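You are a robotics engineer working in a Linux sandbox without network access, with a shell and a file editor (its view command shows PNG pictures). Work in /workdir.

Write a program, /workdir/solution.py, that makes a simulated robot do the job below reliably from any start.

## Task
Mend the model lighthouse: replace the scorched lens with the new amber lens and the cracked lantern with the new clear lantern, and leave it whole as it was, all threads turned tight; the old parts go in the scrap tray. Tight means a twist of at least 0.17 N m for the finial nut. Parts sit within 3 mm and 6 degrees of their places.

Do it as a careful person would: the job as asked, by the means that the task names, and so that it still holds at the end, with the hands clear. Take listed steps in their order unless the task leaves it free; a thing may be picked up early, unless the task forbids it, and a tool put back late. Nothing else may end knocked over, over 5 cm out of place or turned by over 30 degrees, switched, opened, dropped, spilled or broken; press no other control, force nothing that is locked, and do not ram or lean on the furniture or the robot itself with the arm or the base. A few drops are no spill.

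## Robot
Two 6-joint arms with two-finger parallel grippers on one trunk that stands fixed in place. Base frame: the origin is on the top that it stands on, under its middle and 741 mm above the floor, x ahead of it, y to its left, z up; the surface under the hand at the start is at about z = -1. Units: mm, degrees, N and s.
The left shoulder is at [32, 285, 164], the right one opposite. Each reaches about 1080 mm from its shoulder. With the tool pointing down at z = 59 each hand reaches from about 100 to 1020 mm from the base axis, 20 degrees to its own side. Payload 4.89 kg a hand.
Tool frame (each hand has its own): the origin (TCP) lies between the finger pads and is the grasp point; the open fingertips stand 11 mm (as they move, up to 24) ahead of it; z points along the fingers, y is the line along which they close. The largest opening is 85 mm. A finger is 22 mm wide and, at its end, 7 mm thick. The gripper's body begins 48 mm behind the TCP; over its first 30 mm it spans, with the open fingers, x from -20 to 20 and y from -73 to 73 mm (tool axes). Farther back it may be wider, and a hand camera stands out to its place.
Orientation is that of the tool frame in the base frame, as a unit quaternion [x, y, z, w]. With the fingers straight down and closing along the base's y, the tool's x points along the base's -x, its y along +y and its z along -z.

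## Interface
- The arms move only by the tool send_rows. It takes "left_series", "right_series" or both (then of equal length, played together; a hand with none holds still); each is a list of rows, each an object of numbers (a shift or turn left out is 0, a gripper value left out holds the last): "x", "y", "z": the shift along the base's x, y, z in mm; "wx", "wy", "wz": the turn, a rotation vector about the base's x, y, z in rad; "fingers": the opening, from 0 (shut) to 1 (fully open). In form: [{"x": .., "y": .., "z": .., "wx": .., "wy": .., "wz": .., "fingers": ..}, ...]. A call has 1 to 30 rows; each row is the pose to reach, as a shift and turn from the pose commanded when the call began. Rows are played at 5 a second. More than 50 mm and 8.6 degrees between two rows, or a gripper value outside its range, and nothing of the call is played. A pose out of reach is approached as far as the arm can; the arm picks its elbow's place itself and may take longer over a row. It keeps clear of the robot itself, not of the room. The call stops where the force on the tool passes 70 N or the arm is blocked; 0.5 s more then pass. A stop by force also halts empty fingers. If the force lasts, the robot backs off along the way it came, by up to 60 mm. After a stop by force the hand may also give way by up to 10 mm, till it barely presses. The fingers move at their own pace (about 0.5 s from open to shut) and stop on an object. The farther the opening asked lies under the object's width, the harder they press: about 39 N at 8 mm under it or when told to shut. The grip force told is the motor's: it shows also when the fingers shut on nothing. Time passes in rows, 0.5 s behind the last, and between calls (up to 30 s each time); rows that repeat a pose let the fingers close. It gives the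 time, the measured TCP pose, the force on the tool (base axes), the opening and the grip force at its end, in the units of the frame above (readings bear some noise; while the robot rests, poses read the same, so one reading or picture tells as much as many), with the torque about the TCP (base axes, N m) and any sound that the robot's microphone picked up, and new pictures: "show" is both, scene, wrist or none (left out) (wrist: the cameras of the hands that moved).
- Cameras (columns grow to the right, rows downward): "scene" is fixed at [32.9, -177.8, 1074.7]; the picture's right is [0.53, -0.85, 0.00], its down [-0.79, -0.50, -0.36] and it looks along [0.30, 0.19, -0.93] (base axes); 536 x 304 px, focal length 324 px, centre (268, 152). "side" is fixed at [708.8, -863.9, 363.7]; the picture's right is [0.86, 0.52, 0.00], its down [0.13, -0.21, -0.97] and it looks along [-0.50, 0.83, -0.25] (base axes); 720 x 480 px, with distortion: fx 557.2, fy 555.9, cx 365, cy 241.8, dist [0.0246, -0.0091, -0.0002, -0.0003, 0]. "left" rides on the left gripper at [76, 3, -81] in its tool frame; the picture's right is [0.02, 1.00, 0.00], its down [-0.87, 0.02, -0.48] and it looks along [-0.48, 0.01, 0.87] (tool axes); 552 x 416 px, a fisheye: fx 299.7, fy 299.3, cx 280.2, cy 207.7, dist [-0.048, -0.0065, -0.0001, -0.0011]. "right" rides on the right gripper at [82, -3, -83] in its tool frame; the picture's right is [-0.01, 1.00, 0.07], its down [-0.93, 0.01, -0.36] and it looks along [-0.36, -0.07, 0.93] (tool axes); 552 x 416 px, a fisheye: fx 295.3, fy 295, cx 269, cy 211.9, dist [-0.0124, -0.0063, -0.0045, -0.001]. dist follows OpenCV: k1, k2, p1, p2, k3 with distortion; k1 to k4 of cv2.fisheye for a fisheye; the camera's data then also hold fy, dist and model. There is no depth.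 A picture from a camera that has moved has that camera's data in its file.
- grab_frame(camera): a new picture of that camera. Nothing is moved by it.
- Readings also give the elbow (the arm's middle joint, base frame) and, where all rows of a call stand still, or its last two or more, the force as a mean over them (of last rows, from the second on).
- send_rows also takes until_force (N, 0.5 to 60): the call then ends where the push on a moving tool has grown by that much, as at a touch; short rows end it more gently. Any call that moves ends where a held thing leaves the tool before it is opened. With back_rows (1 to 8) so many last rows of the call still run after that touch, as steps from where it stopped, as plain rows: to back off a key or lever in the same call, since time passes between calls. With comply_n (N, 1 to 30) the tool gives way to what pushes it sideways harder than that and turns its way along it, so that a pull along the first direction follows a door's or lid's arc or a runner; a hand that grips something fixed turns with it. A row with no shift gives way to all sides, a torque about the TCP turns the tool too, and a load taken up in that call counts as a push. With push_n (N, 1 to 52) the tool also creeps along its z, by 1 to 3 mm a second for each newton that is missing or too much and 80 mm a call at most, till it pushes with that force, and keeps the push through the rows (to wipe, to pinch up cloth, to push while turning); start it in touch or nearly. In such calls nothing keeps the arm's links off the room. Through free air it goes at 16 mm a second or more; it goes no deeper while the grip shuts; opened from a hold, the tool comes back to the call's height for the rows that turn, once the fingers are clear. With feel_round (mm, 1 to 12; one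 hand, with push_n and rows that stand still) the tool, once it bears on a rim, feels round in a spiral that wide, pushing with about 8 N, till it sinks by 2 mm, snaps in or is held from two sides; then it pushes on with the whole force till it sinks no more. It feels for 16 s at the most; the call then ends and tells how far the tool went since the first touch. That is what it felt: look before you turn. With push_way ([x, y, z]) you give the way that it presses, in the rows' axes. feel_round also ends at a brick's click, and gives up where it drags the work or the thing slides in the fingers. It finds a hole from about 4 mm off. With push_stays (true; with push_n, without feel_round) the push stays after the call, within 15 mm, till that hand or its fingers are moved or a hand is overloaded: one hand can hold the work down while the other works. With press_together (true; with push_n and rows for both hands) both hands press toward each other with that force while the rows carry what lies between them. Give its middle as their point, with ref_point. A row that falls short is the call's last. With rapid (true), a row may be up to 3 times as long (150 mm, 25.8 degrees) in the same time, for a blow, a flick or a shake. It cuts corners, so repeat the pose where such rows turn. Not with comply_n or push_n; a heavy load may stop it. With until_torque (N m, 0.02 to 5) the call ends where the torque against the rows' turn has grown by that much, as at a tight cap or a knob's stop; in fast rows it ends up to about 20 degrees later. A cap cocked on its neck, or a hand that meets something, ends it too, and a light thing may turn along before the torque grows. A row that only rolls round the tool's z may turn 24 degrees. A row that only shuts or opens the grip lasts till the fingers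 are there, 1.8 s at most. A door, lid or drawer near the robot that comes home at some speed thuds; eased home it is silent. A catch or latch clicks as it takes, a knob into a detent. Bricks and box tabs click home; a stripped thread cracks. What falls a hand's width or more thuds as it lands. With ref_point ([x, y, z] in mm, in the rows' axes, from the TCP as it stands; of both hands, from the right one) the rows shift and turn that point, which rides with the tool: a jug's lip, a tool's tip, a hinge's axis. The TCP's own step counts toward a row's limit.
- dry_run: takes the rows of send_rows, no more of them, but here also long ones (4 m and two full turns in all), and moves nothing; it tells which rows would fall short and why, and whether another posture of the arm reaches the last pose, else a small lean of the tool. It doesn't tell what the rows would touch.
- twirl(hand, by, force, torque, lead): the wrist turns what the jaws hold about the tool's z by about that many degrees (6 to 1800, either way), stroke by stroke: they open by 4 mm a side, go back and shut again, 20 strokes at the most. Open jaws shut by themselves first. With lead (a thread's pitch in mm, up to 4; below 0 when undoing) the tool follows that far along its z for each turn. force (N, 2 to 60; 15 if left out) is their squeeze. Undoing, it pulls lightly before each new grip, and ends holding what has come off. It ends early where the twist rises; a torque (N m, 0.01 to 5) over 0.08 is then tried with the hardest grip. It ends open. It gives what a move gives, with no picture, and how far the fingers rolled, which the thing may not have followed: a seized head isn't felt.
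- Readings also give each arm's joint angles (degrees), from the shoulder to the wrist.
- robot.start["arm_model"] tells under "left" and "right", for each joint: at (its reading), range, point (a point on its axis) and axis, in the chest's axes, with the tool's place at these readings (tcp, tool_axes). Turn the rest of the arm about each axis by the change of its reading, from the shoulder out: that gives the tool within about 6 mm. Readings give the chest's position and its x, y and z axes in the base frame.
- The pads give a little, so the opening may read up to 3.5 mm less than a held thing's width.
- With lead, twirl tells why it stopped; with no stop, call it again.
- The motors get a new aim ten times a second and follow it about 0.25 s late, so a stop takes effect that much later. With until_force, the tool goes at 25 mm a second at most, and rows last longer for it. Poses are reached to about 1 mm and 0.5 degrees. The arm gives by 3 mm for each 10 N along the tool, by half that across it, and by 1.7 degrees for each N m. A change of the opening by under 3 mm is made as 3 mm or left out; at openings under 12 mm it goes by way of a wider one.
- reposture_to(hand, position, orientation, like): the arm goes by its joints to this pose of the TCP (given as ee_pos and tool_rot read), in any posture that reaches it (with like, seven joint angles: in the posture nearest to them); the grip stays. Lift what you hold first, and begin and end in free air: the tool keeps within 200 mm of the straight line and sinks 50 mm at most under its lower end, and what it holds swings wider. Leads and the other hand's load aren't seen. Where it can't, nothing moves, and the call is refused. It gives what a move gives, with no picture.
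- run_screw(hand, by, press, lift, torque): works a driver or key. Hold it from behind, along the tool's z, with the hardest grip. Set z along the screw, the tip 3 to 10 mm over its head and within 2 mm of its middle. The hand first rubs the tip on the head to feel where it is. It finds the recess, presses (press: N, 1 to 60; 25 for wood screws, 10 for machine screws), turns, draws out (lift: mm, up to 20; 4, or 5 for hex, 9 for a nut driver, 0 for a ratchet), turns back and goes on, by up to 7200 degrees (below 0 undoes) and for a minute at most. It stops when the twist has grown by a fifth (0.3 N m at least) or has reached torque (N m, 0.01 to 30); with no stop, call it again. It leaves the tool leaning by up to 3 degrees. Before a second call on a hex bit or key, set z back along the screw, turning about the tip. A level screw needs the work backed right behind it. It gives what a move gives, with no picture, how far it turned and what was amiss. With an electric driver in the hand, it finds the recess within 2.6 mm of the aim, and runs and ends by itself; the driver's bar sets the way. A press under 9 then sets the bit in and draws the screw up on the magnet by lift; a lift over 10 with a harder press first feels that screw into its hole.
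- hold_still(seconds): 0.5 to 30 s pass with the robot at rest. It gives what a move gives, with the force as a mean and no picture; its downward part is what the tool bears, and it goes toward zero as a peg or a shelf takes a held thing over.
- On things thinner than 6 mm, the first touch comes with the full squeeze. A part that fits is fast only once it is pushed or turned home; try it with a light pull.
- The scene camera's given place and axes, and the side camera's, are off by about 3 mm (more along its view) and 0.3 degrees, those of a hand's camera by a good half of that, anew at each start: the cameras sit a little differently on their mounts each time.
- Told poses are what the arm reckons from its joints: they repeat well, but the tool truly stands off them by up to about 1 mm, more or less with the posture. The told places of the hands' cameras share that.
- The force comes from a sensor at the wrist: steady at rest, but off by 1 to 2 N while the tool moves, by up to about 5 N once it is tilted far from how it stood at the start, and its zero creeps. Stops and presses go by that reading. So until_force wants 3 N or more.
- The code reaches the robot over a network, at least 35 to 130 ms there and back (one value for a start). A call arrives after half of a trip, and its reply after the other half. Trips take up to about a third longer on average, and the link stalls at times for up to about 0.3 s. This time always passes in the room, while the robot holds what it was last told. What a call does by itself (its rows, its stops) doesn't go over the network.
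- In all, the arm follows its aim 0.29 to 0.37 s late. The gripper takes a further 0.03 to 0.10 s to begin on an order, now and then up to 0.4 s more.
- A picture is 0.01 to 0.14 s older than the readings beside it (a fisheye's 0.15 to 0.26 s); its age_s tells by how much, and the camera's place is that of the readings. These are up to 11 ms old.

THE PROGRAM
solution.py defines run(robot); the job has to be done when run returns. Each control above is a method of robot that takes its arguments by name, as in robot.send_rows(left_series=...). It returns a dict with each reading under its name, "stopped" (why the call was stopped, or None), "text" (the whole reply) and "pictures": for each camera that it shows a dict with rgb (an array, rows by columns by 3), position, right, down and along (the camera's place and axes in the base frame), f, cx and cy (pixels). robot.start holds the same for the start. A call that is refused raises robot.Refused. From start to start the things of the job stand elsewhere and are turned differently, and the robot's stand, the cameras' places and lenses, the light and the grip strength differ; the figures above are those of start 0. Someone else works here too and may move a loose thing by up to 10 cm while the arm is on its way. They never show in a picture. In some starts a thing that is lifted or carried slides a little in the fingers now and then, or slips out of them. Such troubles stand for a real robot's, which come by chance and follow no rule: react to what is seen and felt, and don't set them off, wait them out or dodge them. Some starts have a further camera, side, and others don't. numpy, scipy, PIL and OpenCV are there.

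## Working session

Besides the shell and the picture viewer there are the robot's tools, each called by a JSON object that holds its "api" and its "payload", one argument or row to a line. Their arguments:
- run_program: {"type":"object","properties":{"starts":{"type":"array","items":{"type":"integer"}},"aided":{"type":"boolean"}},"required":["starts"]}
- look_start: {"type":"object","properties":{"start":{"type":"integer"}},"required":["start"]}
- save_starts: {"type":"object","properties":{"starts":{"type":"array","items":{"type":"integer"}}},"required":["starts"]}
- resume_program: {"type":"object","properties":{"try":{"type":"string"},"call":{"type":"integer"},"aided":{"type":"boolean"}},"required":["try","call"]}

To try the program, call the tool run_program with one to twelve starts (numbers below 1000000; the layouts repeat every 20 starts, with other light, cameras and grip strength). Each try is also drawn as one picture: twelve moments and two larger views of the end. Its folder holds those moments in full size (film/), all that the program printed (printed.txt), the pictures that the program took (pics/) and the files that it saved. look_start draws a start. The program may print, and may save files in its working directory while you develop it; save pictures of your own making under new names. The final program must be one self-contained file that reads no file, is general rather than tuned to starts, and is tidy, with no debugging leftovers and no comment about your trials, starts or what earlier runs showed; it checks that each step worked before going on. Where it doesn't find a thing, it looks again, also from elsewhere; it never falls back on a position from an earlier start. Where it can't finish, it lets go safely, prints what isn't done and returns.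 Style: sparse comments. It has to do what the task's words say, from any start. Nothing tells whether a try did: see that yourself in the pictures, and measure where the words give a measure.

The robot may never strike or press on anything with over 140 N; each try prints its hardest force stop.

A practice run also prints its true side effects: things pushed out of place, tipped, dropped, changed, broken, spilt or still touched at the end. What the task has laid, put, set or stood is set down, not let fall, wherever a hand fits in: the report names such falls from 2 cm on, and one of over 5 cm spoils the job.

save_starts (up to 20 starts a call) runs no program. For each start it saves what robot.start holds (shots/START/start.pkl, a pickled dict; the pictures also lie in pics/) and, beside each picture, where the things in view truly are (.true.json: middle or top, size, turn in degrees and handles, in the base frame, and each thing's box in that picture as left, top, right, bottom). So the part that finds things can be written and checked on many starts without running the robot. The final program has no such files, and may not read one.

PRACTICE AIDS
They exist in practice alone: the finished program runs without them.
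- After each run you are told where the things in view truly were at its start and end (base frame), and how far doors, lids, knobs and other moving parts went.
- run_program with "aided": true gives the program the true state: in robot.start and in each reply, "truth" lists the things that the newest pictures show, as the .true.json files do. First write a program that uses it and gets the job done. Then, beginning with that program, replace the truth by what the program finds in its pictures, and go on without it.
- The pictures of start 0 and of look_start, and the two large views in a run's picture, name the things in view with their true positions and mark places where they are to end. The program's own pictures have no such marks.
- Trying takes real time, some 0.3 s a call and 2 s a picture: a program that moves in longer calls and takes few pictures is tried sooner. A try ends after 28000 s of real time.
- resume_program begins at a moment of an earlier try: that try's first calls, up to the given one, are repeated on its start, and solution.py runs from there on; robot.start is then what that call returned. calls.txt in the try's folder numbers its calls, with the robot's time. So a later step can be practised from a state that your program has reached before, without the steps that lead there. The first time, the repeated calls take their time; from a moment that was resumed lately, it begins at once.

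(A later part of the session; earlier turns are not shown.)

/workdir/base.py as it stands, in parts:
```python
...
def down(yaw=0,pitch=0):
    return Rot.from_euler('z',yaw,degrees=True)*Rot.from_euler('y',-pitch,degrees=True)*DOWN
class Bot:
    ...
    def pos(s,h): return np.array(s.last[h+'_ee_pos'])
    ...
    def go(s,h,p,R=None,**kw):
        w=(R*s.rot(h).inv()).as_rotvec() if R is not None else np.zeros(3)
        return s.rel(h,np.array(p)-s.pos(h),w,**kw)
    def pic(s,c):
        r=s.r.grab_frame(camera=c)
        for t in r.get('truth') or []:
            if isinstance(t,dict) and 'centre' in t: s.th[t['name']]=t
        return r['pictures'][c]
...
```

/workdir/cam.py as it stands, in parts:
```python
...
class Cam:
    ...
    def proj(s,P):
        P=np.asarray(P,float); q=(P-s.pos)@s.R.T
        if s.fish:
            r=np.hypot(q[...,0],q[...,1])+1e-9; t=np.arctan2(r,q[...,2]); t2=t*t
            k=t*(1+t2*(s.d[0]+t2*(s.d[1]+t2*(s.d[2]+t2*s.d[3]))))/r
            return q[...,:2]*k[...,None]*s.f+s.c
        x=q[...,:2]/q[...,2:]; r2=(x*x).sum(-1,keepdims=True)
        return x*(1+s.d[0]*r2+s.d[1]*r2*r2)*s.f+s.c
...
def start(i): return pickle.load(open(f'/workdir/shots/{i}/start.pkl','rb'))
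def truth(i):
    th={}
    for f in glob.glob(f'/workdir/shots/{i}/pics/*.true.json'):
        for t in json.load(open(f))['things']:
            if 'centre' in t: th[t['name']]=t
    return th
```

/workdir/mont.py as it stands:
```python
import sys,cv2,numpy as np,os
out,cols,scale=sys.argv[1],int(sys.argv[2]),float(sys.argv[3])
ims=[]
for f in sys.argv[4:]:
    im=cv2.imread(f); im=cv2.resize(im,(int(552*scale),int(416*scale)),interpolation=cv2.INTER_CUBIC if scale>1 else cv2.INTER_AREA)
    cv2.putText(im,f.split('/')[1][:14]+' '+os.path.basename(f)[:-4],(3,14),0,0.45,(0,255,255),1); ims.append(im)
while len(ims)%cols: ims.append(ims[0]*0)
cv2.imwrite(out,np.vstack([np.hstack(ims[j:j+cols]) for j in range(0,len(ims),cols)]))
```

{"api": "resume_program", "payload": {
  "try": "011_start1",
  "call": 125,
  "aided": true
}}

```text
start 1: the program ran to its end; ended at 418 s after 59 calls; force stops 0; side effects: lh roof is still touched; lh finial is still touched; picture: runs/012_start1/film.png
truly, at the start (base frame, mm): lighthouse tower middle [367.0, 8.0, 79.0], turned -49.0 degrees; amber lens middle [346.0, 240.0, 13.0], turned 144.0 degrees; clear lantern middle [335.0, 171.0, 19.0], turned 170.0 degrees; lantern roof middle [367.0, 7.0, 140.0], turned -49.0 degrees; finial nut middle [367.0, 7.0, 163.0], turned -49.0 degrees; cracked lantern middle [367.0, 7.0, 111.0], turned -49.0 degrees; scrap tray top [328.0, -255.0, 0.0], turned -103.0 degrees; book middle [605.0, 92.0, 96.0], turned -167.0 degrees; pen pot middle [589.0, -92.0, 45.0], turned 100.0 degrees; red t-shirt middle [496.0, 451.0, 37.0], its own corners (two of the hem, then the upper outer ends) [[505.0, 524.0, 2.0], [511.0, 437.0, 2.0], [391.0, 446.0, 1.0], [583.0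, 496.0, 1.0]], the middle of its top edge [417.0, 386.0, 5.0], 16% lying open; scrap tray middle [328.0, -255.0, 8.0], turned -103.0 degrees; spares tray middle [331.0, 214.0, 1.0], turned -99.0 degrees; shirt basket middle [488.0, 455.0, 26.0], turned 174.0 degrees; polishing cloth middle [364.0, -462.0, 14.0], its own corners [[440.0, -490.0, -3.0], [465.0, -418.0, 9.0], [256.0, -449.0, -3.0], [324.0, -573.0, -3.0]], 29% lying open
truly, at the end (base frame, mm): lighthouse tower middle [367.0, 8.0, 79.0], turned 158.0 degrees; amber lens middle [345.0, 239.0, 13.0], turned 144.0 degrees; clear lantern middle [333.0, 170.0, 19.0], turned 166.0 degrees; lantern roof middle [367.0, 9.0, 140.0], turned 158.0 degrees; finial nut middle [367.0, 9.0, 163.0], turned 5.0 degrees; cracked lantern middle [367.0, 8.0, 111.0], turned 158.0 degrees; scrap tray top [328.0, -255.0, 0.0], turned -103.0 degrees; book middle [605.0, 92.0, 96.0], turned -167.0 degrees; spares tray middle [331.0, 214.0, 1.0], turned -99.0 degrees; pen pot middle [589.0, -92.0, 45.0], turned 100.0 degrees; scrap tray middle [328.0, -255.0, 8.0], turned -103.0 degrees; red t-shirt middle [496.0, 451.0, 37.0], its own corners (two of the hem, then the upper outer ends) [[505.0, 524.0, 2.0], [511.0, 437.0, 2.0], [391.0, 446.0, 1.0], [583.0, 496.0, 1.0]], the middle of its top edge [417.0, 386.0, 5.0], 16% lying open; shirt basket middle [488.0, 455.0, 26.0], turned 174.0 degrees
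6, -2.6, 19.2] [-0.37, 0.25, 0.04] 24.9 -96.1   nut [367.0, 8.0, 163.0] 148.0 0 tower [367.0, 8.0] -89.0 []
do 393.1 [366.2, 7.8, 172.6] [-2.7, -2.0, 18.8] [-0.39, 0.2, 0.04] 24.9 -86.1   nut [367.0, 8.0, 163.0] 137.0 0 tower [367.0, 8.0] -89.0 []
do 394.9 [366.3, 7.9, 172.5] [-2.6, -2.4, 19.4] [-0.38, 0.33, 0.13] 24.9 -76.3   nut [367.0, 8.0, 163.0] 127.0 0 tower [367.0, 8.0] -89.0 []
do 396.7 [366.1, 7.9, 172.5] [-1.8, -2.7, 19.0] [-0.27, 0.4, 0.39] 24.9 -66.5   nut [367.0, 8.0, 163.0] 118.0 0 tower [367.0, 8.0] -89.0 []
do 398.5 [366.5, 7.8, 172.3] [-1.2, -1.9, 18.6] [-0.1, 0.3, 0.57] 25.2 -56.8   nut [367.0, 7.0, 163.0] 110.0 0 tower [368.0, 8.0] -97.0 []
do 400.3 [366.4, 8.1, 172.2] [-0.6, -1.6, 19.2] [0.02, 0.34, 0.55] 25.2 -47.0   nut [367.0, 8.0, 163.0] 102.0 0 tower [368.0, 8.0] -106.0 []
do 402.1 [366.0, 7.9, 172.1] [-1.9, -1.6, 22.1] [-0.09, 0.37, 0.58] 25.2 -36.9   nut [366.0, 8.0, 163.0] 92.0 0 tower [367.0, 8.0] -115.0 []
do 403.8 [366.3, 7.7, 172.1] [-0.5, 0.3, 19.1] [-0.1, 0.31, 0.57] 25.2 -26.8   nut [367.0, 7.0, 163.0] 82.0 0 tower [367.0, 7.0] -125.0 []
do 405.6 [366.9, 7.8, 171.9] [1.7, -0.6, 18.8] [-0.09, 0.17, 0.51] 25.2 -16.9   nut [367.0, 8.0, 163.0] 73.0 0 tower [368.0, 7.0] -135.0 []
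do 407.4 [366.5, 8.2, 171.8] [-0.7, -1.5, 18.9] [0.01, 0.23, 0.55] 25.2 -7.3   nut [367.0, 8.0, 163.0] 64.0 0 tower [367.0, 8.0] -144.0 []
do 409.2 [366.6, 8.1, 171.8] [-0.7, 0.7, 18.9] [-0.09, 0.13, 0.52] 25.2 3.2   nut [367.0, 8.0, 163.0] 53.0 0 tower [367.0, 8.0] -154.0 []
do 410.9 [366.0, 8.0, 171.8] [-2.9, -3.1, 21.9] [0.16, 0.18, 0.48] 25.2 13.2   nut [366.0, 8.0, 163.0] 44.0 0 tower [367.0, 8.0] -164.0 []
do 412.7 [366.9, 8.1, 171.9] [-0.7, 1.0, 18.8] [-0.11, 0.06, 0.53] 25.2 23.0   nut [367.0, 8.0, 163.0] 34.0 0 tower [368.0, 8.0] -173.0 []
do 414.5 [366.5, 7.9, 171.7] [-1.8, -2.4, 19.9] [-0.05, 0.12, 0.48] 25.2 33.1   nut [367.0, 8.0, 163.0] 25.0 0 tower [367.0, 7.0] 177.0 []
do 416.3 [366.6, 8.1, 171.7] [-1.5, 0.0, 21.7] [-0.18, 0.17, 0.57] 25.2 43.0   nut [367.0, 8.0, 163.0] 15.0 0 tower [367.0, 7.0] 168.0 []
do 418.1 [367.1, 8.6, 171.7] [-0.4, 1.9, 20.7] [-0.31, -0.03, 0.51] 25.2 53.1   nut [367.0, 9.0, 163.0] 5.0 0 tower [367.0, 8.0] 158.0 []
th: 25.2
right_grip_force: 69.0
right_joint angles: [40.2, 7.6, 0.0, 108.6, 116.9, 91.1, 53.1]
right_elbow: [98.1, -378.1, 585.0]
right joints allow a turn about the tool's z of: [120.0, -230.0]
chest position: [-0.2, 0.0, 164.0]
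chest axes: [[1.0, 0.0, 0.0003], [0.0, 1.0, 0.0], [-0.0003, 0.0, 1.0]]
```

```bash
cd /workdir; head -12 runs/012*/printed.txt
```

```text
0 365.9 [366.0, 7.4, 172.7] [1.0, -0.1, -0.4] [0.12, 0.02, -0.09] 24.9 -76.1   nut [366.0, 7.0, 163.0] 127.0 0 tower [367.0, 8.0] -89.0 []
push 368.1 [366.0, 7.5, 172.7] [-3.7, -4.5, 21.4] [0.06, 0.15, -0.09] 24.9 -76.3   nut [366.0, 7.0, 163.0] 127.0 0 tower [367.0, 8.0] -89.0 []
undo 369.9 [366.0, 7.5, 172.7] [-3.0, -3.9, 19.6] [-0.03, 0.16, -0.02] 24.9 -91.1   nut [366.0, 7.0, 163.0] 142.0 0 tower [367.0, 8.0] -89.0 []
undo 371.7 [365.9, 7.4, 172.7] [-2.9, -2.8, 19.7] [-0.11, 0.14, -0.02] 24.9 -106.1   nut [366.0, 7.0, 163.0] 157.0 0 tower [367.0, 8.0] -89.0 []
undo 373.5 [365.9, 7.4, 172.8] [-3.2, -4.6, 19.2] [0.24, 0.09, -0.02] 24.9 -121.2   nut [367.0, 7.0, 163.0] 172.0 0 tower [367.0, 8.0] -89.0 []
undo 375.3 [365.9, 7.3, 172.8] [-2.9, -4.3, 20.1] [0.17, 0.04, -0.01] 24.9 -136.0   nut [367.0, 7.0, 163.0] -173.0 0 tower [367.0, 8.0] -89.0 []
undo 377.0 [365.9, 7.2, 172.8] [-1.7, -3.7, 20.0] [0.2, 0.34, 0.0] 24.9 -151.0   nut [367.0, 7.0, 163.0] -158.0 0 tower [367.0, 8.0] -89.0 []
undo 378.8 [365.9, 7.1, 172.9] [-1.4, -3.8, 20.1] [0.19, 0.43, 0.0] 24.9 -166.3   nut [367.0, 7.0, 163.0] -143.0 0 tower [367.0, 8.0] -89.0 []
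do 380.6 [366.0, 7.3, 172.8] [-2.2, -3.8, 19.2] [0.22, 0.12, 0.03] 24.9 -156.4   nut [367.0, 7.0, 163.0] -153.0 0 tower [367.0, 8.0] -89.0 []
do 382.4 [365.9, 7.3, 172.8] [-3.0, -2.7, 19.8] [-0.04, 0.03, 0.05] 24.9 -146.3   nut [367.0, 7.0, 163.0] -163.0 0 tower [367.0, 8.0] -89.0 []
do 384.2 [365.9, 7.4, 172.8] [-2.4, -2.7, 19.4] [-0.05, 0.14, 0.03] 24.9 -136.4   nut [367.0, 7.0, 163.0] -172.0 0 tower [367.0, 8.0] -89.0 []
do 386.0 [366.0, 7.5, 172.7] [-2.2, -2.6, 19.4] [-0.1, 0.2, 0.03] 24.9 -126.2   nut [367.0, 7.0, 163.0] 177.0 0 tower [367.0, 8.0] -89.0 []
```

{"api": "save_starts", "payload": {
  "starts": [20,21,22,23,24,25,26,27,28,29,30,31,32,33,34,35,36,37,38,39]
}}

```text
shots/20: start.pkl, pics/000_scene.true.json, pics/000_right.true.json, pics/000_left.true.json, pics/000_side.true.json
shots/21: start.pkl, pics/000_scene.true.json, pics/000_right.true.json, pics/000_left.true.json, pics/000_side.true.json
shots/22: start.pkl, pics/000_scene.true.json, pics/000_right.true.json, pics/000_left.true.json, pics/000_side.true.json
shots/23: start.pkl, pics/000_scene.true.json, pics/000_right.true.json, pics/000_left.true.json, pics/000_side.true.json
shots/24: start.pkl, pics/000_scene.true.json, pics/000_right.true.json, pics/000_left.true.json, pics/000_side.true.json
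shots/25: start.pkl, pics/000_scene.true.json, pics/000_right.true.json, pics/000_left.true.json, pics/000_side.true.json
shots/26: start.pkl, pics/000_scene.true.json, pics/000_right.true.json, pics/000_left.true.json, pics/000_side.true.json
shots/27: start.pkl, pics/000_scene.true.json, pics/000_right.true.json, pics/000_left.true.json, pics/000_side.true.json
shots/28: start.pkl, pics/000_scene.true.json, pics/000_right.true.json, pics/000_left.true.json, pics/000_side.true.json
shots/29: start.pkl, pics/000_scene.true.json, pics/000_right.true.json, pics/000_left.true.json, pics/000_side.true.json
shots/30: start.pkl, pics/000_scene.true.json, pics/000_right.true.json, pics/000_left.true.json, pics/000_side.true.json
shots/31: start.pkl, pics/000_scene.true.json, pics/000_right.true.json, pics/000_left.true.json, pics/000_side.true.json
shots/32: start.pkl, pics/000_scene.true.json, pics/000_right.true.json, pics/000_left.true.json, pics/000_side.true.json
shots/33: start.pkl, pics/000_scene.true.json, pics/000_right.true.json, pics/000_left.true.json, pics/000_side.true.json
shots/34: start.pkl, pics/000_scene.true.json, pics/000_right.true.json, pics/000_left.true.json, pics/000_side.true.json
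shots/35: start.pkl, pics/000_scene.true.json, pics/000_right.true.json, pics/000_left.true.json, pics/000_side.true.json
shots/36: start.pkl, pics/000_scene.true.json, pics/000_right.true.json, pics/000_left.true.json, pics/000_side.true.json
shots/37: start.pkl, pics/000_scene.true.json, pics/000_right.true.json, pics/000_left.true.json, pics/000_side.true.json
shots/38: start.pkl, pics/000_scene.true.json, pics/000_right.true.json, pics/000_left.true.json, pics/000_side.true.json
shots/39: start.pkl, pics/000_scene.true.json, pics/000_right.true.json, pics/000_left.true.json, pics/000_side.true.json
```

```bash
cd /workdir
python3 - <<'E'
from cam import *
for i in range(20):
    for j in (i,i+20):
        t=truth(j); s=start(j)
        print(j,'side' in s['pictures'],' '.join('%s %s'%(n.split()[-1][:4],[int(v) for v in t[n]['centre'][:2]]) for n in ['lighthouse tower','amber lens','clear lantern','scrap tray'] if n in t),t['lighthouse tower']['foot_top_z'],[t[n]['tilt'] for n in ['amber lens','clear lantern'] if n in t],s['pictures']['right']['rgb'].shape[:2],s['pictures']['right']['f']) if j>=20 else None
E
cat > e9.py <<'E'
def run(robot):
    b=Bot(robot); first=True
    for h in ['right','left']:
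        sg=1 if h=='left' else -1
        for x in [150,180,210,240,270,300,330]:
            line=''
            for y in range(-450,451,50):
                p=b.pos(h); rows=[dict(zip('xyz',map(float,np.array(q)-p))) for q in ([380,y*.6,260],[x,y,260],[x,y,25])]
                r=robot.dry_run(**{h+'_series':rows})
                if first or (x==210 and y in(300,-350,0)): print(h,x,y,{k:v for k,v in r.items() if k!='text'}); first=False
                line+=' .' if 'short' not in r['text'] else ' X'
            print(h,x,line)
E
cat base.py e9.py > solution.py
```

```text
20 True towe [178, -48] lens [208, 191] lant [226, 132] [-1.0, 156.0] [0, 0] (416, 552) 290.9
21 True towe [367, 8] lens [346, 240] lant [335, 171] [-4.0, 162.0] [0, 0] (416, 552) 277.9
22 True towe [341, 43] lens [273, 340] lant [323, 234] tray [350, -143] [-4.0, 159.0] [0, 0] (416, 552) 296.4
23 True towe [177, -85] lens [195, 238] lant [220, 128] [-4.0, 159.0] [0, 0] (416, 552) 298.0
24 True towe [330, -138] lens [280, 131] lant [272, 54] [-2.0, 165.0] [0, 0] (416, 552) 298.8
25 True towe [345, -16] lens [354, 281] lant [382, 171] tray [400, -222] [-9.0, 159.0] [0, 0] (416, 552) 297.5
26 True towe [237, 50] lens [225, 301] lant [223, 220] [-9.0, 156.0] [0, 0] (416, 552) 292.0
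27 True towe [307, 53] lens [280, 329] lant [295, 271] tray [360, -200] [-3.0, 161.0] [0, 0] (416, 552) 275.7
28 True towe [396, -151] lens [334, 157] lant [324, 65] [-2.0, 160.0] [0, 0] (416, 552) 277.7
29 True towe [274, -37] lens [206, 320] lant [188, 242] [-9.0, 159.0] [0, 0] (416, 552) 290.0
30 True towe [156, -49] lens [325, 257] lant [334, 196] [-9.0, 155.0] [0, 0] (416, 552) 287.5
31 True towe [301, 1] lens [269, 210] lant [276, 160] tray [276, -234] [-1.0, 160.0] [0, 0] (416, 552) 287.5
32 True towe [215, 10] lens [291, 262] lant [253, 175] tray [334, -259] [-2.0, 160.0] [0, 0] (416, 552) 304.9
33 True towe [315, 18] lens [324, 235] lant [310, 144] [-2.0, 156.0] [0, 0] (416, 552) 283.5
34 True towe [339, 92] lens [281, 314] lant [285, 237] [-10.0, 146.0] [0, 0] (416, 552) 280.6
35 True towe [187, 42] lens [303, 280] lant [338, 180] tray [429, -172] [-4.0, 159.0] [0, 0] (416, 552) 284.4
36 True towe [344, -37] lens [330, 251] lant [309, 189] [-8.0, 155.0] [0, 0] (416, 552) 295.2
37 True towe [364, -20] lens [283, 243] lant [291, 150] [-7.0, 160.0] [0, 0] (416, 552) 301.7
38 True towe [303, 31] lens [370, 257] lant [340, 162] tray [389, -235] [-6.0, 157.0] [0, 0] (416, 552) 286.0
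39 True towe [335, -73] lens [308, 182] lant [313, 112] tray [390, -309] [-1.0, 160.0] [0, 0] (416, 552) 287.4
```

{"api": "run_program", "payload": {
  "starts": [6]
}}

```text
start 6: the program ran to its end; ended at 15 s after 266 calls; force stops 0; side effects: none; picture: runs/014_start6/film.png
truly, at the start (base frame, mm): lighthouse tower middle [237.0, 50.0, 73.0], turned -70.0 degrees; amber lens middle [225.0, 301.0, 8.0], turned -34.0 degrees; clear lantern middle [223.0, 220.0, 13.0], turned 148.0 degrees; lantern roof middle [237.0, 50.0, 134.0], turned -70.0 degrees; finial nut middle [237.0, 50.0, 156.0], turned -70.0 degrees; cracked lantern middle [237.0, 50.0, 105.0], turned -70.0 degrees; scrap tray top [219.0, -141.0, -5.0], turned -76.0 degrees; cleaner bottle middle [477.0, -159.0, 116.0], turned 57.0 degrees; small spray bottle middle [517.0, 161.0, 103.0], turned 85.0 degrees; red t-shirt middle [362.0, 488.0, 32.0], its own corners (two of the hem, then the upper outer ends) [[358.0, 562.0, -4.0], [379.0, 478.0, -4.0], [260.0, 466.0, -4.0], [440.0, 548.0, -4.0]], the middle of its top edge [296.0, 411.0, -1.0], 16% lying open; shirt basket middle [353.0, 492.0, 21.0], turned -176.0 degrees
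truly, at the end (base frame, mm): lighthouse tower middle [237.0, 50.0, 73.0], turned -70.0 degrees; amber lens middle [225.0, 301.0, 8.0], turned -34.0 degrees; clear lantern middle [223.0, 220.0, 13.0], turned 148.0 degrees; lantern roof middle [237.0, 50.0, 134.0], turned -70.0 degrees; finial nut middle [237.0, 50.0, 156.0], turned -70.0 degrees; cracked lantern middle [237.0, 50.0, 105.0], turned -70.0 degrees; scrap tray top [219.0, -141.0, -5.0], turned -76.0 degrees; cleaner bottle middle [477.0, -159.0, 116.0], turned 57.0 degrees; small spray bottle middle [517.0, 161.0, 103.0], turned 85.0 degrees; red t-shirt middle [362.0, 488.0, 32.0], its own corners (two of the hem, then the upper outer ends) [[358.0, 562.0, -4.0], [379.0, 478.0, -4.0], [260.0, 466.0, -4.0], [440.0, 548.0, -4.0]], the middle of its top edge [296.0, 411.0, -1.0], 16% lying open; shirt basket middle [353.0, 492.0, 21.0], turned -176.0 degrees
right 150 -450 {'stopped': None, 'right hand would fall short': "row 2, 3 (row 2: the arm would meet the robot's body; short by 105.0 mm and 0.0 degrees; no clear posture reaches the last pose from here)", 'pictures': {}}
right 150  X X X X X X . . . . . . X X X X X X X
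right 180  X X X X X X . . . . . . X X X X X X X
right 210 -350 {'stopped': None, 'right hand would fall short': "row 3 (row 3: the arm would meet the robot's body; short by 198.0 mm and 0.0 degrees; no clear posture reaches the last pose from here; it does with the tool turned by [-21.0, 21.0, 0.0] degrees about the base axes)", 'pictures': {}}
right 210 0 {'stopped': None, 'every row is in reach': '', 'pictures': {}}
right 210 300 {'stopped': None, 'right hand would fall short': 'row 2, 3 (row 2: the arm would meet the other arm; short by 66.0 mm and 0.0 degrees; no clear posture reaches the last pose from here)', 'pictures': {}}
right 210  X X X X X . . . . . . . . X X X X X X
right 240  X X X X X . . . . . . . . X X X X X X
right 270  X X X X . . . . . . . . . . X X X X X
right 300  X X X . . . . . . . . . . . . . . X X
right 330  . . . . . . . . . . . . . . . . . X X
left 150  X X X X X X X . . . . . . X X X X X X
left 180  X X X X X X X . . . . . . X X X X X X
left 210 -350 {'stopped': None, 'left hand would fall short': 'row 1, 2, 3 (row 1: the arm would meet the other arm; short by 165.0 mm and 0.0 degrees; no clear posture reaches the last pose from here; it does with the tool turned by [-15.0, 0.0, 0.0] degrees about the base axes)', 'pictures': {}}
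left 210 0 {'stopped': None, 'every row is in reach': '', 'pictures': {}}
left 210 300 {'stopped': None, 'left hand would fall short': "row 3 (row 3: the arm would meet the robot's body; short by 125.0 mm and 0.0 degrees; no clear posture reaches the last pose from here; it does with the tool turned by [11.0, 11.0, 0.0] degrees about the base axes)", 'pictures': {}}
left 210  X X X X X X X . . . . . . . X X X X X
left 240  X X X X X X X . . . . . . . X X X X X
left 270  X X X X X X X . . . . . . . . X X X X
left 300  X X X X X X X . . . . . . . . . X X X
left 330  X X X X X X X . . . . . . . . . . . .
```

```bash
cd /workdir; cut -c1-600 runs/013*/printed.txt | head -12
```

```text
cut: 'runs/013*/printed.txt': No such file or directory
```

{"api": "save_starts", "payload": {
  "starts": [40,41,42,43,44,45,46,47,48,49,50,51,52,53,54,55,56,57,58,59]
}}

```text
shots/40: start.pkl, pics/000_scene.true.json, pics/000_right.true.json, pics/000_left.true.json, pics/000_side.true.json
shots/41: start.pkl, pics/000_scene.true.json, pics/000_right.true.json, pics/000_left.true.json, pics/000_side.true.json
shots/42: start.pkl, pics/000_scene.true.json, pics/000_right.true.json, pics/000_left.true.json, pics/000_side.true.json
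shots/43: start.pkl, pics/000_scene.true.json, pics/000_right.true.json, pics/000_left.true.json, pics/000_side.true.json
shots/44: start.pkl, pics/000_scene.true.json, pics/000_right.true.json, pics/000_left.true.json, pics/000_side.true.json
shots/45: start.pkl, pics/000_scene.true.json, pics/000_right.true.json, pics/000_left.true.json, pics/000_side.true.json
shots/46: start.pkl, pics/000_scene.true.json, pics/000_right.true.json, pics/000_left.true.json, pics/000_side.true.json
shots/47: start.pkl, pics/000_scene.true.json, pics/000_right.true.json, pics/000_left.true.json, pics/000_side.true.json
shots/48: start.pkl, pics/000_scene.true.json, pics/000_right.true.json, pics/000_left.true.json, pics/000_side.true.json
shots/49: start.pkl, pics/000_scene.true.json, pics/000_right.true.json, pics/000_left.true.json, pics/000_side.true.json
shots/50: start.pkl, pics/000_scene.true.json, pics/000_right.true.json, pics/000_left.true.json, pics/000_side.true.json
shots/51: start.pkl, pics/000_scene.true.json, pics/000_right.true.json, pics/000_left.true.json, pics/000_side.true.json
shots/52: start.pkl, pics/000_scene.true.json, pics/000_right.true.json, pics/000_left.true.json, pics/000_side.true.json
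shots/53: start.pkl, pics/000_scene.true.json, pics/000_right.true.json, pics/000_left.true.json, pics/000_side.true.json
shots/54: start.pkl, pics/000_scene.true.json, pics/000_right.true.json, pics/000_left.true.json, pics/000_side.true.json
shots/55: start.pkl, pics/000_scene.true.json, pics/000_right.true.json, pics/000_left.true.json, pics/000_side.true.json
shots/56: start.pkl, pics/000_scene.true.json, pics/000_right.true.json, pics/000_left.true.json, pics/000_side.true.json
shots/57: start.pkl, pics/000_scene.true.json, pics/000_right.true.json, pics/000_left.true.json, pics/000_side.true.json
shots/58: start.pkl, pics/000_scene.true.json, pics/000_right.true.json, pics/000_left.true.json, pics/000_side.true.json
shots/59: start.pkl, pics/000_scene.true.json, pics/000_right.true.json, pics/000_left.true.json, pics/000_side.true.json
```

```bash
cd /workdir; python3 - <<'E'
from cam import *
job=['lighthouse tower','amber lens','clear lantern','scrap tray','spares tray','cracked lantern','finial nut','lantern roof','polishing cloth','red t-shirt','shirt basket','scorched lens']
for i in range(20):
    T={}
    for j in (i,i+20,i+40): T.update(truth(j))
    line='%d T%s S%s'%(i,[int(v) for v in T['lighthouse tower']['centre'][:2]],[int(v) for v in T['scrap tray']['centre'][:2]] if 'scrap tray' in T else None)
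    for j in (i,i+20,i+40):
        t=truth(j); line+=' |'
        for n,v in t.items():
            if n not in job:
                c=np.array(v['centre'][:2]); d=[np.linalg.norm(c-T[k]['centre'][:2]) for k in job[:4] if k in T]
                line+=' %s(%d,%d h%d d%d)'%(n.split()[-1][:4],*c,v['size'][2] if 'size' in v else 0,min(d))
    print(line)
# hand cameras in the tool frame
from scipy.spatial.transform import Rotation as Rot
for h in ['left','right']:
    A=[]
    for j in range(60):
        s=start(j); p=s['pictures'][h]; R=Rot.from_quat(s[h+'_tool_rot']).inv(); c=Cam(p)
        A.append(np.r_[R.apply(p['position']-s[h+'_ee_pos']),np.degrees(R.apply(p['along'])[:2]),p['f'],p['rgb'].shape[0],c.proj(s[h+'_ee_pos'])])
    print(h,np.round(np.min(A,0)),np.round(np.max(A,0)))
print([j for j in range(60) if 'side' not in start(j)['pictures']])
E
cat > e9.py <<'E'
def run(robot):
    b=Bot(robot)
    def grid(h,yaw,tag):
        sg=1 if h=='right' else -1
        print(tag,h,'yaw',yaw,'y=150..420 step 30')
        for x in [150,180,210,240,270]:
            line=''
            for y in range(150,421,30):
                p=b.pos(h); rows=[dict(zip('xyz',map(float,np.array(q)-p)),wz=float(np.radians(yaw*sg))) for q in ([330,0,260],[x,y*sg,220],[x,y*sg,25])]
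                t=robot.dry_run(**{h+'_series':rows})['text']
                line+=' .' if 'short' not in t else ' A' if 'other arm' in t else ' B' if 'body' in t else ' J'
            print(x,line)
    b.go('left',[380,330,600]); b.go('left',[200,260,750]); print(b.last['left_joint angles'],b.last['left_ee_pos'])
    for yaw in (0,90,150): grid('right',yaw,'high')
    b.pic('side')
    b.go('left',[330,420,550]); 
    for a in (45,90,125): b.go('left',[60+300*np.cos(np.radians(a)),420+300*np.sin(np.radians(a)),550],down(a))
    print(b.last['left_joint angles'],b.last['left_ee_pos'])
    for yaw in (0,90): grid('right',yaw,'back')
    b.pic('side')
E
cat base.py e9.py > solution.py
```

```text
0 T[178, -48] S[297, -332] | book(433,56 h200 d220) | book(433,56 h200 d220) | book(433,56 h200 d220)
1 T[367, 8] S[328, -255] | book(605,92 h200 d252) pot(589,-92 h98 d243) | book(605,92 h200 d252) pot(589,-92 h98 d243) | book(605,92 h200 d252) pot(589,-92 h98 d243)
2 T[341, 43] S[350, -143] | jug(560,74 h210 d221) | jug(560,74 h210 d221) | jug(560,74 h210 d221)
3 T[177, -85] SNone | jug(468,-110 h210 d292) pot(482,-456 h98 d480) | pot(482,-456 h98 d480) jug(468,-110 h210 d292) | jug(468,-110 h210 d292) pot(482,-456 h98 d480)
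4 T[330, -138] S[235, -377] | bott(552,-33 h225 d245) | bott(552,-33 h225 d245) | bott(552,-33 h225 d245)
5 T[345, -16] S[400, -222] | bott(567,278 h225 d213) | bott(567,278 h225 d213) | bott(567,278 h225 d213)
6 T[237, 50] SNone | bott(477,-159 h252 d318) bott(517,161 h225 d299) | bott(477,-159 h252 d318) bott(517,161 h225 d299) | bott(517,161 h225 d299) bott(477,-159 h252 d318)
7 T[307, 53] S[360, -200] | book(593,126 h200 d295) | book(593,126 h200 d295) | book(593,126 h200 d295)
8 T[396, -151] S[342, -363] | book(575,85 h200 d251) liqu(619,-156 h225 d223) | book(575,85 h200 d251) liqu(619,-156 h225 d223) | book(575,84 h200 d251) liqu(619,-156 h225 d223)
9 T[274, -37] S[269, -220] | bott(461,212 h225 d274) | bott(461,212 h225 d274) | bott(461,212 h225 d274)
10 T[157, -49] S[307, -243] | pot(387,-13 h98 d215) | pot(387,-13 h98 d215) | pot(387,-13 h98 d215)
11 T[301, 1] S[276, -234] | jug(533,132 h210 d258) book(581,-317 h200 d316) | jug(533,132 h210 d258) book(581,-317 h200 d316) | jug(533,132 h210 d258) book(581,-317 h200 d316)
12 T[215, 10] S[334, -259] | bott(538,202 h225 d254) | bott(538,202 h225 d254) | bott(538,202 h225 d254)
13 T[315, 18] S[332, -275] | jug(537,220 h210 d213) | jug(537,220 h210 d213) | jug(537,220 h210 d213)
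14 T[339, 92] S[265, -112] | book(547,263 h245 d263) liqu(586,-159 h225 d324) | book(547,263 h245 d263) liqu(586,-159 h225 d324) | book(547,263 h245 d263) liqu(586,-159 h225 d324)
15 T[187, 42] S[429, -172] | bott(650,-67 h252 d244) | bott(650,-67 h252 d244) | bott(650,-67 h252 d244)
16 T[344, -37] SNone | book(534,118 h200 d235) | book(534,118 h200 d235) | book(534,118 h200 d235)
17 T[364, -20] S[296, -253] | | |
18 T[303, 31] S[389, -235] | bott(588,-470 h252 d307) bott(597,159 h266 d247) | bott(597,159 h266 d247) | bott(597,159 h266 d247) bott(588,-470 h252 d307)
19 T[335, -73] S[390, -309] | liqu(694,-437 h225 d329) bott(535,179 h225 d227) bott(628,-101 h252 d294) | bott(535,179 h225 d227) bott(628,-101 h252 d294) liqu(694,-437 h225 d329) | bott(535,179 h225 d227) bott(628,-101 h252 d294) liqu(694,-437 h225 d329)
left [ 72.  -5. -86. -29.  -4. 260. 416. 223. 263.] [ 84.   7. -79. -20.   3. 317. 416. 313. 345.]
right [ 72.  -7. -88. -29.  -4. 272. 416. 240. 258.] [ 84.   5. -81. -20.   4. 310. 416. 315. 331.]
[]
```

{"api": "run_program", "payload": {
  "starts": [9]
}}

```text
start 9: the program ran to its end; ended at 36 s after 258 calls; force stops 0; side effects: none; picture: runs/016_start9/film.png
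truly, at the start (base frame, mm): lighthouse tower middle [274.0, -37.0, 75.0], turned -79.0 degrees; amber lens middle [206.0, 320.0, 8.0], turned -134.0 degrees; clear lantern middle [188.0, 242.0, 14.0], turned -74.0 degrees; lantern roof middle [273.0, -38.0, 137.0], turned -79.0 degrees; finial nut middle [273.0, -38.0, 159.0], turned -79.0 degrees; cracked lantern middle [273.0, -38.0, 107.0], turned -79.0 degrees; scrap tray top [269.0, -220.0, -5.0], turned -82.0 degrees; small spray bottle middle [461.0, 212.0, 104.0], turned -4.0 degrees; red t-shirt middle [371.0, 475.0, 33.0], its own corners (two of the hem, then the upper outer ends) [[374.0, 548.0, -3.0], [386.0, 462.0, -3.0], [266.0, 464.0, -4.0], [454.0, 525.0, -4.0]], the middle of its top edge [296.0, 405.0, 0.0], 16% lying open
truly, at the end (base frame, mm): lighthouse tower middle [274.0, -37.0, 75.0], turned -79.0 degrees; amber lens middle [206.0, 320.0, 8.0], turned -134.0 degrees; clear lantern middle [188.0, 242.0, 14.0], turned -74.0 degrees; lantern roof middle [273.0, -38.0, 137.0], turned -79.0 degrees; finial nut middle [273.0, -38.0, 159.0], turned -79.0 degrees; cracked lantern middle [273.0, -38.0, 107.0], turned -79.0 degrees; scrap tray top [269.0, -220.0, -5.0], turned -82.0 degrees
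[7.0, 4.4, 0.0, 1.3, 5.9, 90.0, 7.1] [214.7, 265.9, 736.2]
high right yaw 0 y=150..420 step 30
150  . . A A A A A A A A
180  . . A A A A A A A A
210  . . . A A A A A A A
240  . . . . . . . . . .
270  . . . . . . . . . .
high right yaw 90 y=150..420 step 30
150  . . A A A A A A A A
180  . . . A A A A A A A
210  . . . . . . . B A A
240  . . . . . . . . . .
270  . . . . . . . . . .
high right yaw 150 y=150..420 step 30
150  . . A A A A A A A A
180  . . . . A . . A A A
210  . . . . . . . . . .
240  . . . . . . . . . .
270  . . . . . . . . . .
[-151.8, -20.6, 0.0, 74.7, 54.0, 89.8, -26.6] [-112.3, 665.7, 549.8]
back right yaw 0 y=150..420 step 30
150  . . . . . B A A A A
180  . . . . . A A A A A
210  . . . . . A A A A A
240  . . . . . A A A A A
270  . . . . . . A A A A
back right yaw 90 y=150..420 step 30
150  . . . . . . A A A A
180  . . . . . A A A A A
210  . . . . . A A A A A
240  . . . . . A A A A A
270  . . . . . . A A A A
```

```bash
cd /workdir
cat > e9.py <<'E'
def run(robot):
    b=Bot(robot)
    def grid(h,yaw,sg):
        print(h,'yaw',yaw,'y=150..420 step 30 *',sg)
        for x in [150,180,210,240,270]:
            line=''
            for y in range(150,421,30):
                p=b.pos(h); rows=[dict(zip('xyz',map(float,np.array(q)-p)),wz=float(np.radians(yaw))) for q in ([330,0,260],[x,y*sg,220],[x,y*sg,25])]
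                t=robot.dry_run(**{h+'_series':rows})['text']
                line+=' .' if 'short' not in t else ' A' if 'other arm' in t else ' B' if 'body' in t else ' J'
            print(x,line)
    b.go('left',[380,240,500]); b.go('left',[20,240,520],down(-60)); print(b.last['left_joint angles'],b.last['left_ee_pos'],b.last['left_elbow'])
    for yaw in (0,90,180): grid('right',yaw,1)
    for yaw in (-90,140): grid('right',yaw,-1)
    b.go('right',[380,-240,500]); b.go('right',[20,-240,520],down(60)); print(b.last['right_joint angles'],b.last['right_ee_pos'])
    b.pic('side'); b.pic('scene')
E
cat base.py e9.py > solution.py
```

```text
(no output)
```

{"api": "run_program", "payload": {
  "starts": [9]
}}

```text
start 9: the program ran to its end; ended at 33 s after 256 calls; force stops 0; side effects: none; picture: runs/017_start9/film.png
truly, at the start (base frame, mm): lighthouse tower middle [274.0, -37.0, 75.0], turned -79.0 degrees; amber lens middle [206.0, 320.0, 8.0], turned -134.0 degrees; clear lantern middle [188.0, 242.0, 14.0], turned -74.0 degrees; lantern roof middle [273.0, -38.0, 137.0], turned -79.0 degrees; finial nut middle [273.0, -38.0, 159.0], turned -79.0 degrees; cracked lantern middle [273.0, -38.0, 107.0], turned -79.0 degrees; scrap tray top [269.0, -220.0, -5.0], turned -82.0 degrees; small spray bottle middle [461.0, 212.0, 104.0], turned -4.0 degrees; red t-shirt middle [371.0, 475.0, 33.0], its own corners (two of the hem, then the upper outer ends) [[374.0, 548.0, -3.0], [386.0, 462.0, -3.0], [266.0, 464.0, -4.0], [454.0, 525.0, -4.0]], the middle of its top edge [296.0, 405.0, 0.0], 16% lying open
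truly, at the end (base frame, mm): lighthouse tower middle [274.0, -37.0, 75.0], turned -79.0 degrees; amber lens middle [206.0, 320.0, 8.0], turned -134.0 degrees; clear lantern middle [188.0, 242.0, 14.0], turned -74.0 degrees; lantern roof middle [273.0, -38.0, 137.0], turned -79.0 degrees; finial nut middle [273.0, -38.0, 159.0], turned -79.0 degrees; cracked lantern middle [273.0, -38.0, 107.0], turned -79.0 degrees; scrap tray top [269.0, -220.0, -5.0], turned -82.0 degrees
[56.1, -37.9, 0.0, 85.8, 47.6, 90.1, -3.7] [20.6, 239.0, 519.8] [-90.8, 633.0, 499.0]
right yaw 0 y=150..420 step 30 * 1
150  . . . . . B A A A A
180  . . . . . . A A A A
210  . . . . . . . A A A
240  . . . . . . . . . .
270  . . . . . . . . . .
right yaw 90 y=150..420 step 30 * 1
150  . . . . . . A A A A
180  . . . . . . B A A A
210  . . . . . . . B A A
240  . . . . . . . . . .
270  . . . . . . . . . .
right yaw 180 y=150..420 step 30 * 1
150  . . . . . B A A A A
180  . . . . . . . A A A
210  . . . . . . . . . .
240  . . . . . . . . . .
270  . . . . . . . . . .
right yaw -90 y=150..420 step 30 * -1
150  . . B B B B B B B B
180  . . B B B B B B B B
210  . . . B B B B B B B
240  . . . . B B B B B B
270  . . . . . B B B B B
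right yaw 140 y=150..420 step 30 * -1
150  . . B B B B B B B B
180  . . B B B B B B J J
210  . . . B B B B B J J
240  . . . . B B B B J J
270  . . . . . B B B B J
[56.0, -38.1, 0.0, 85.9, 47.6, 90.1, -4.1] [20.3, -240.1, 519.4]
```

```bash
cd /workdir; python3 mont.py v/m.png 2 1 $(ls runs/017*/pics/*.png | tail -n 2)
```

```text
(no output)
```

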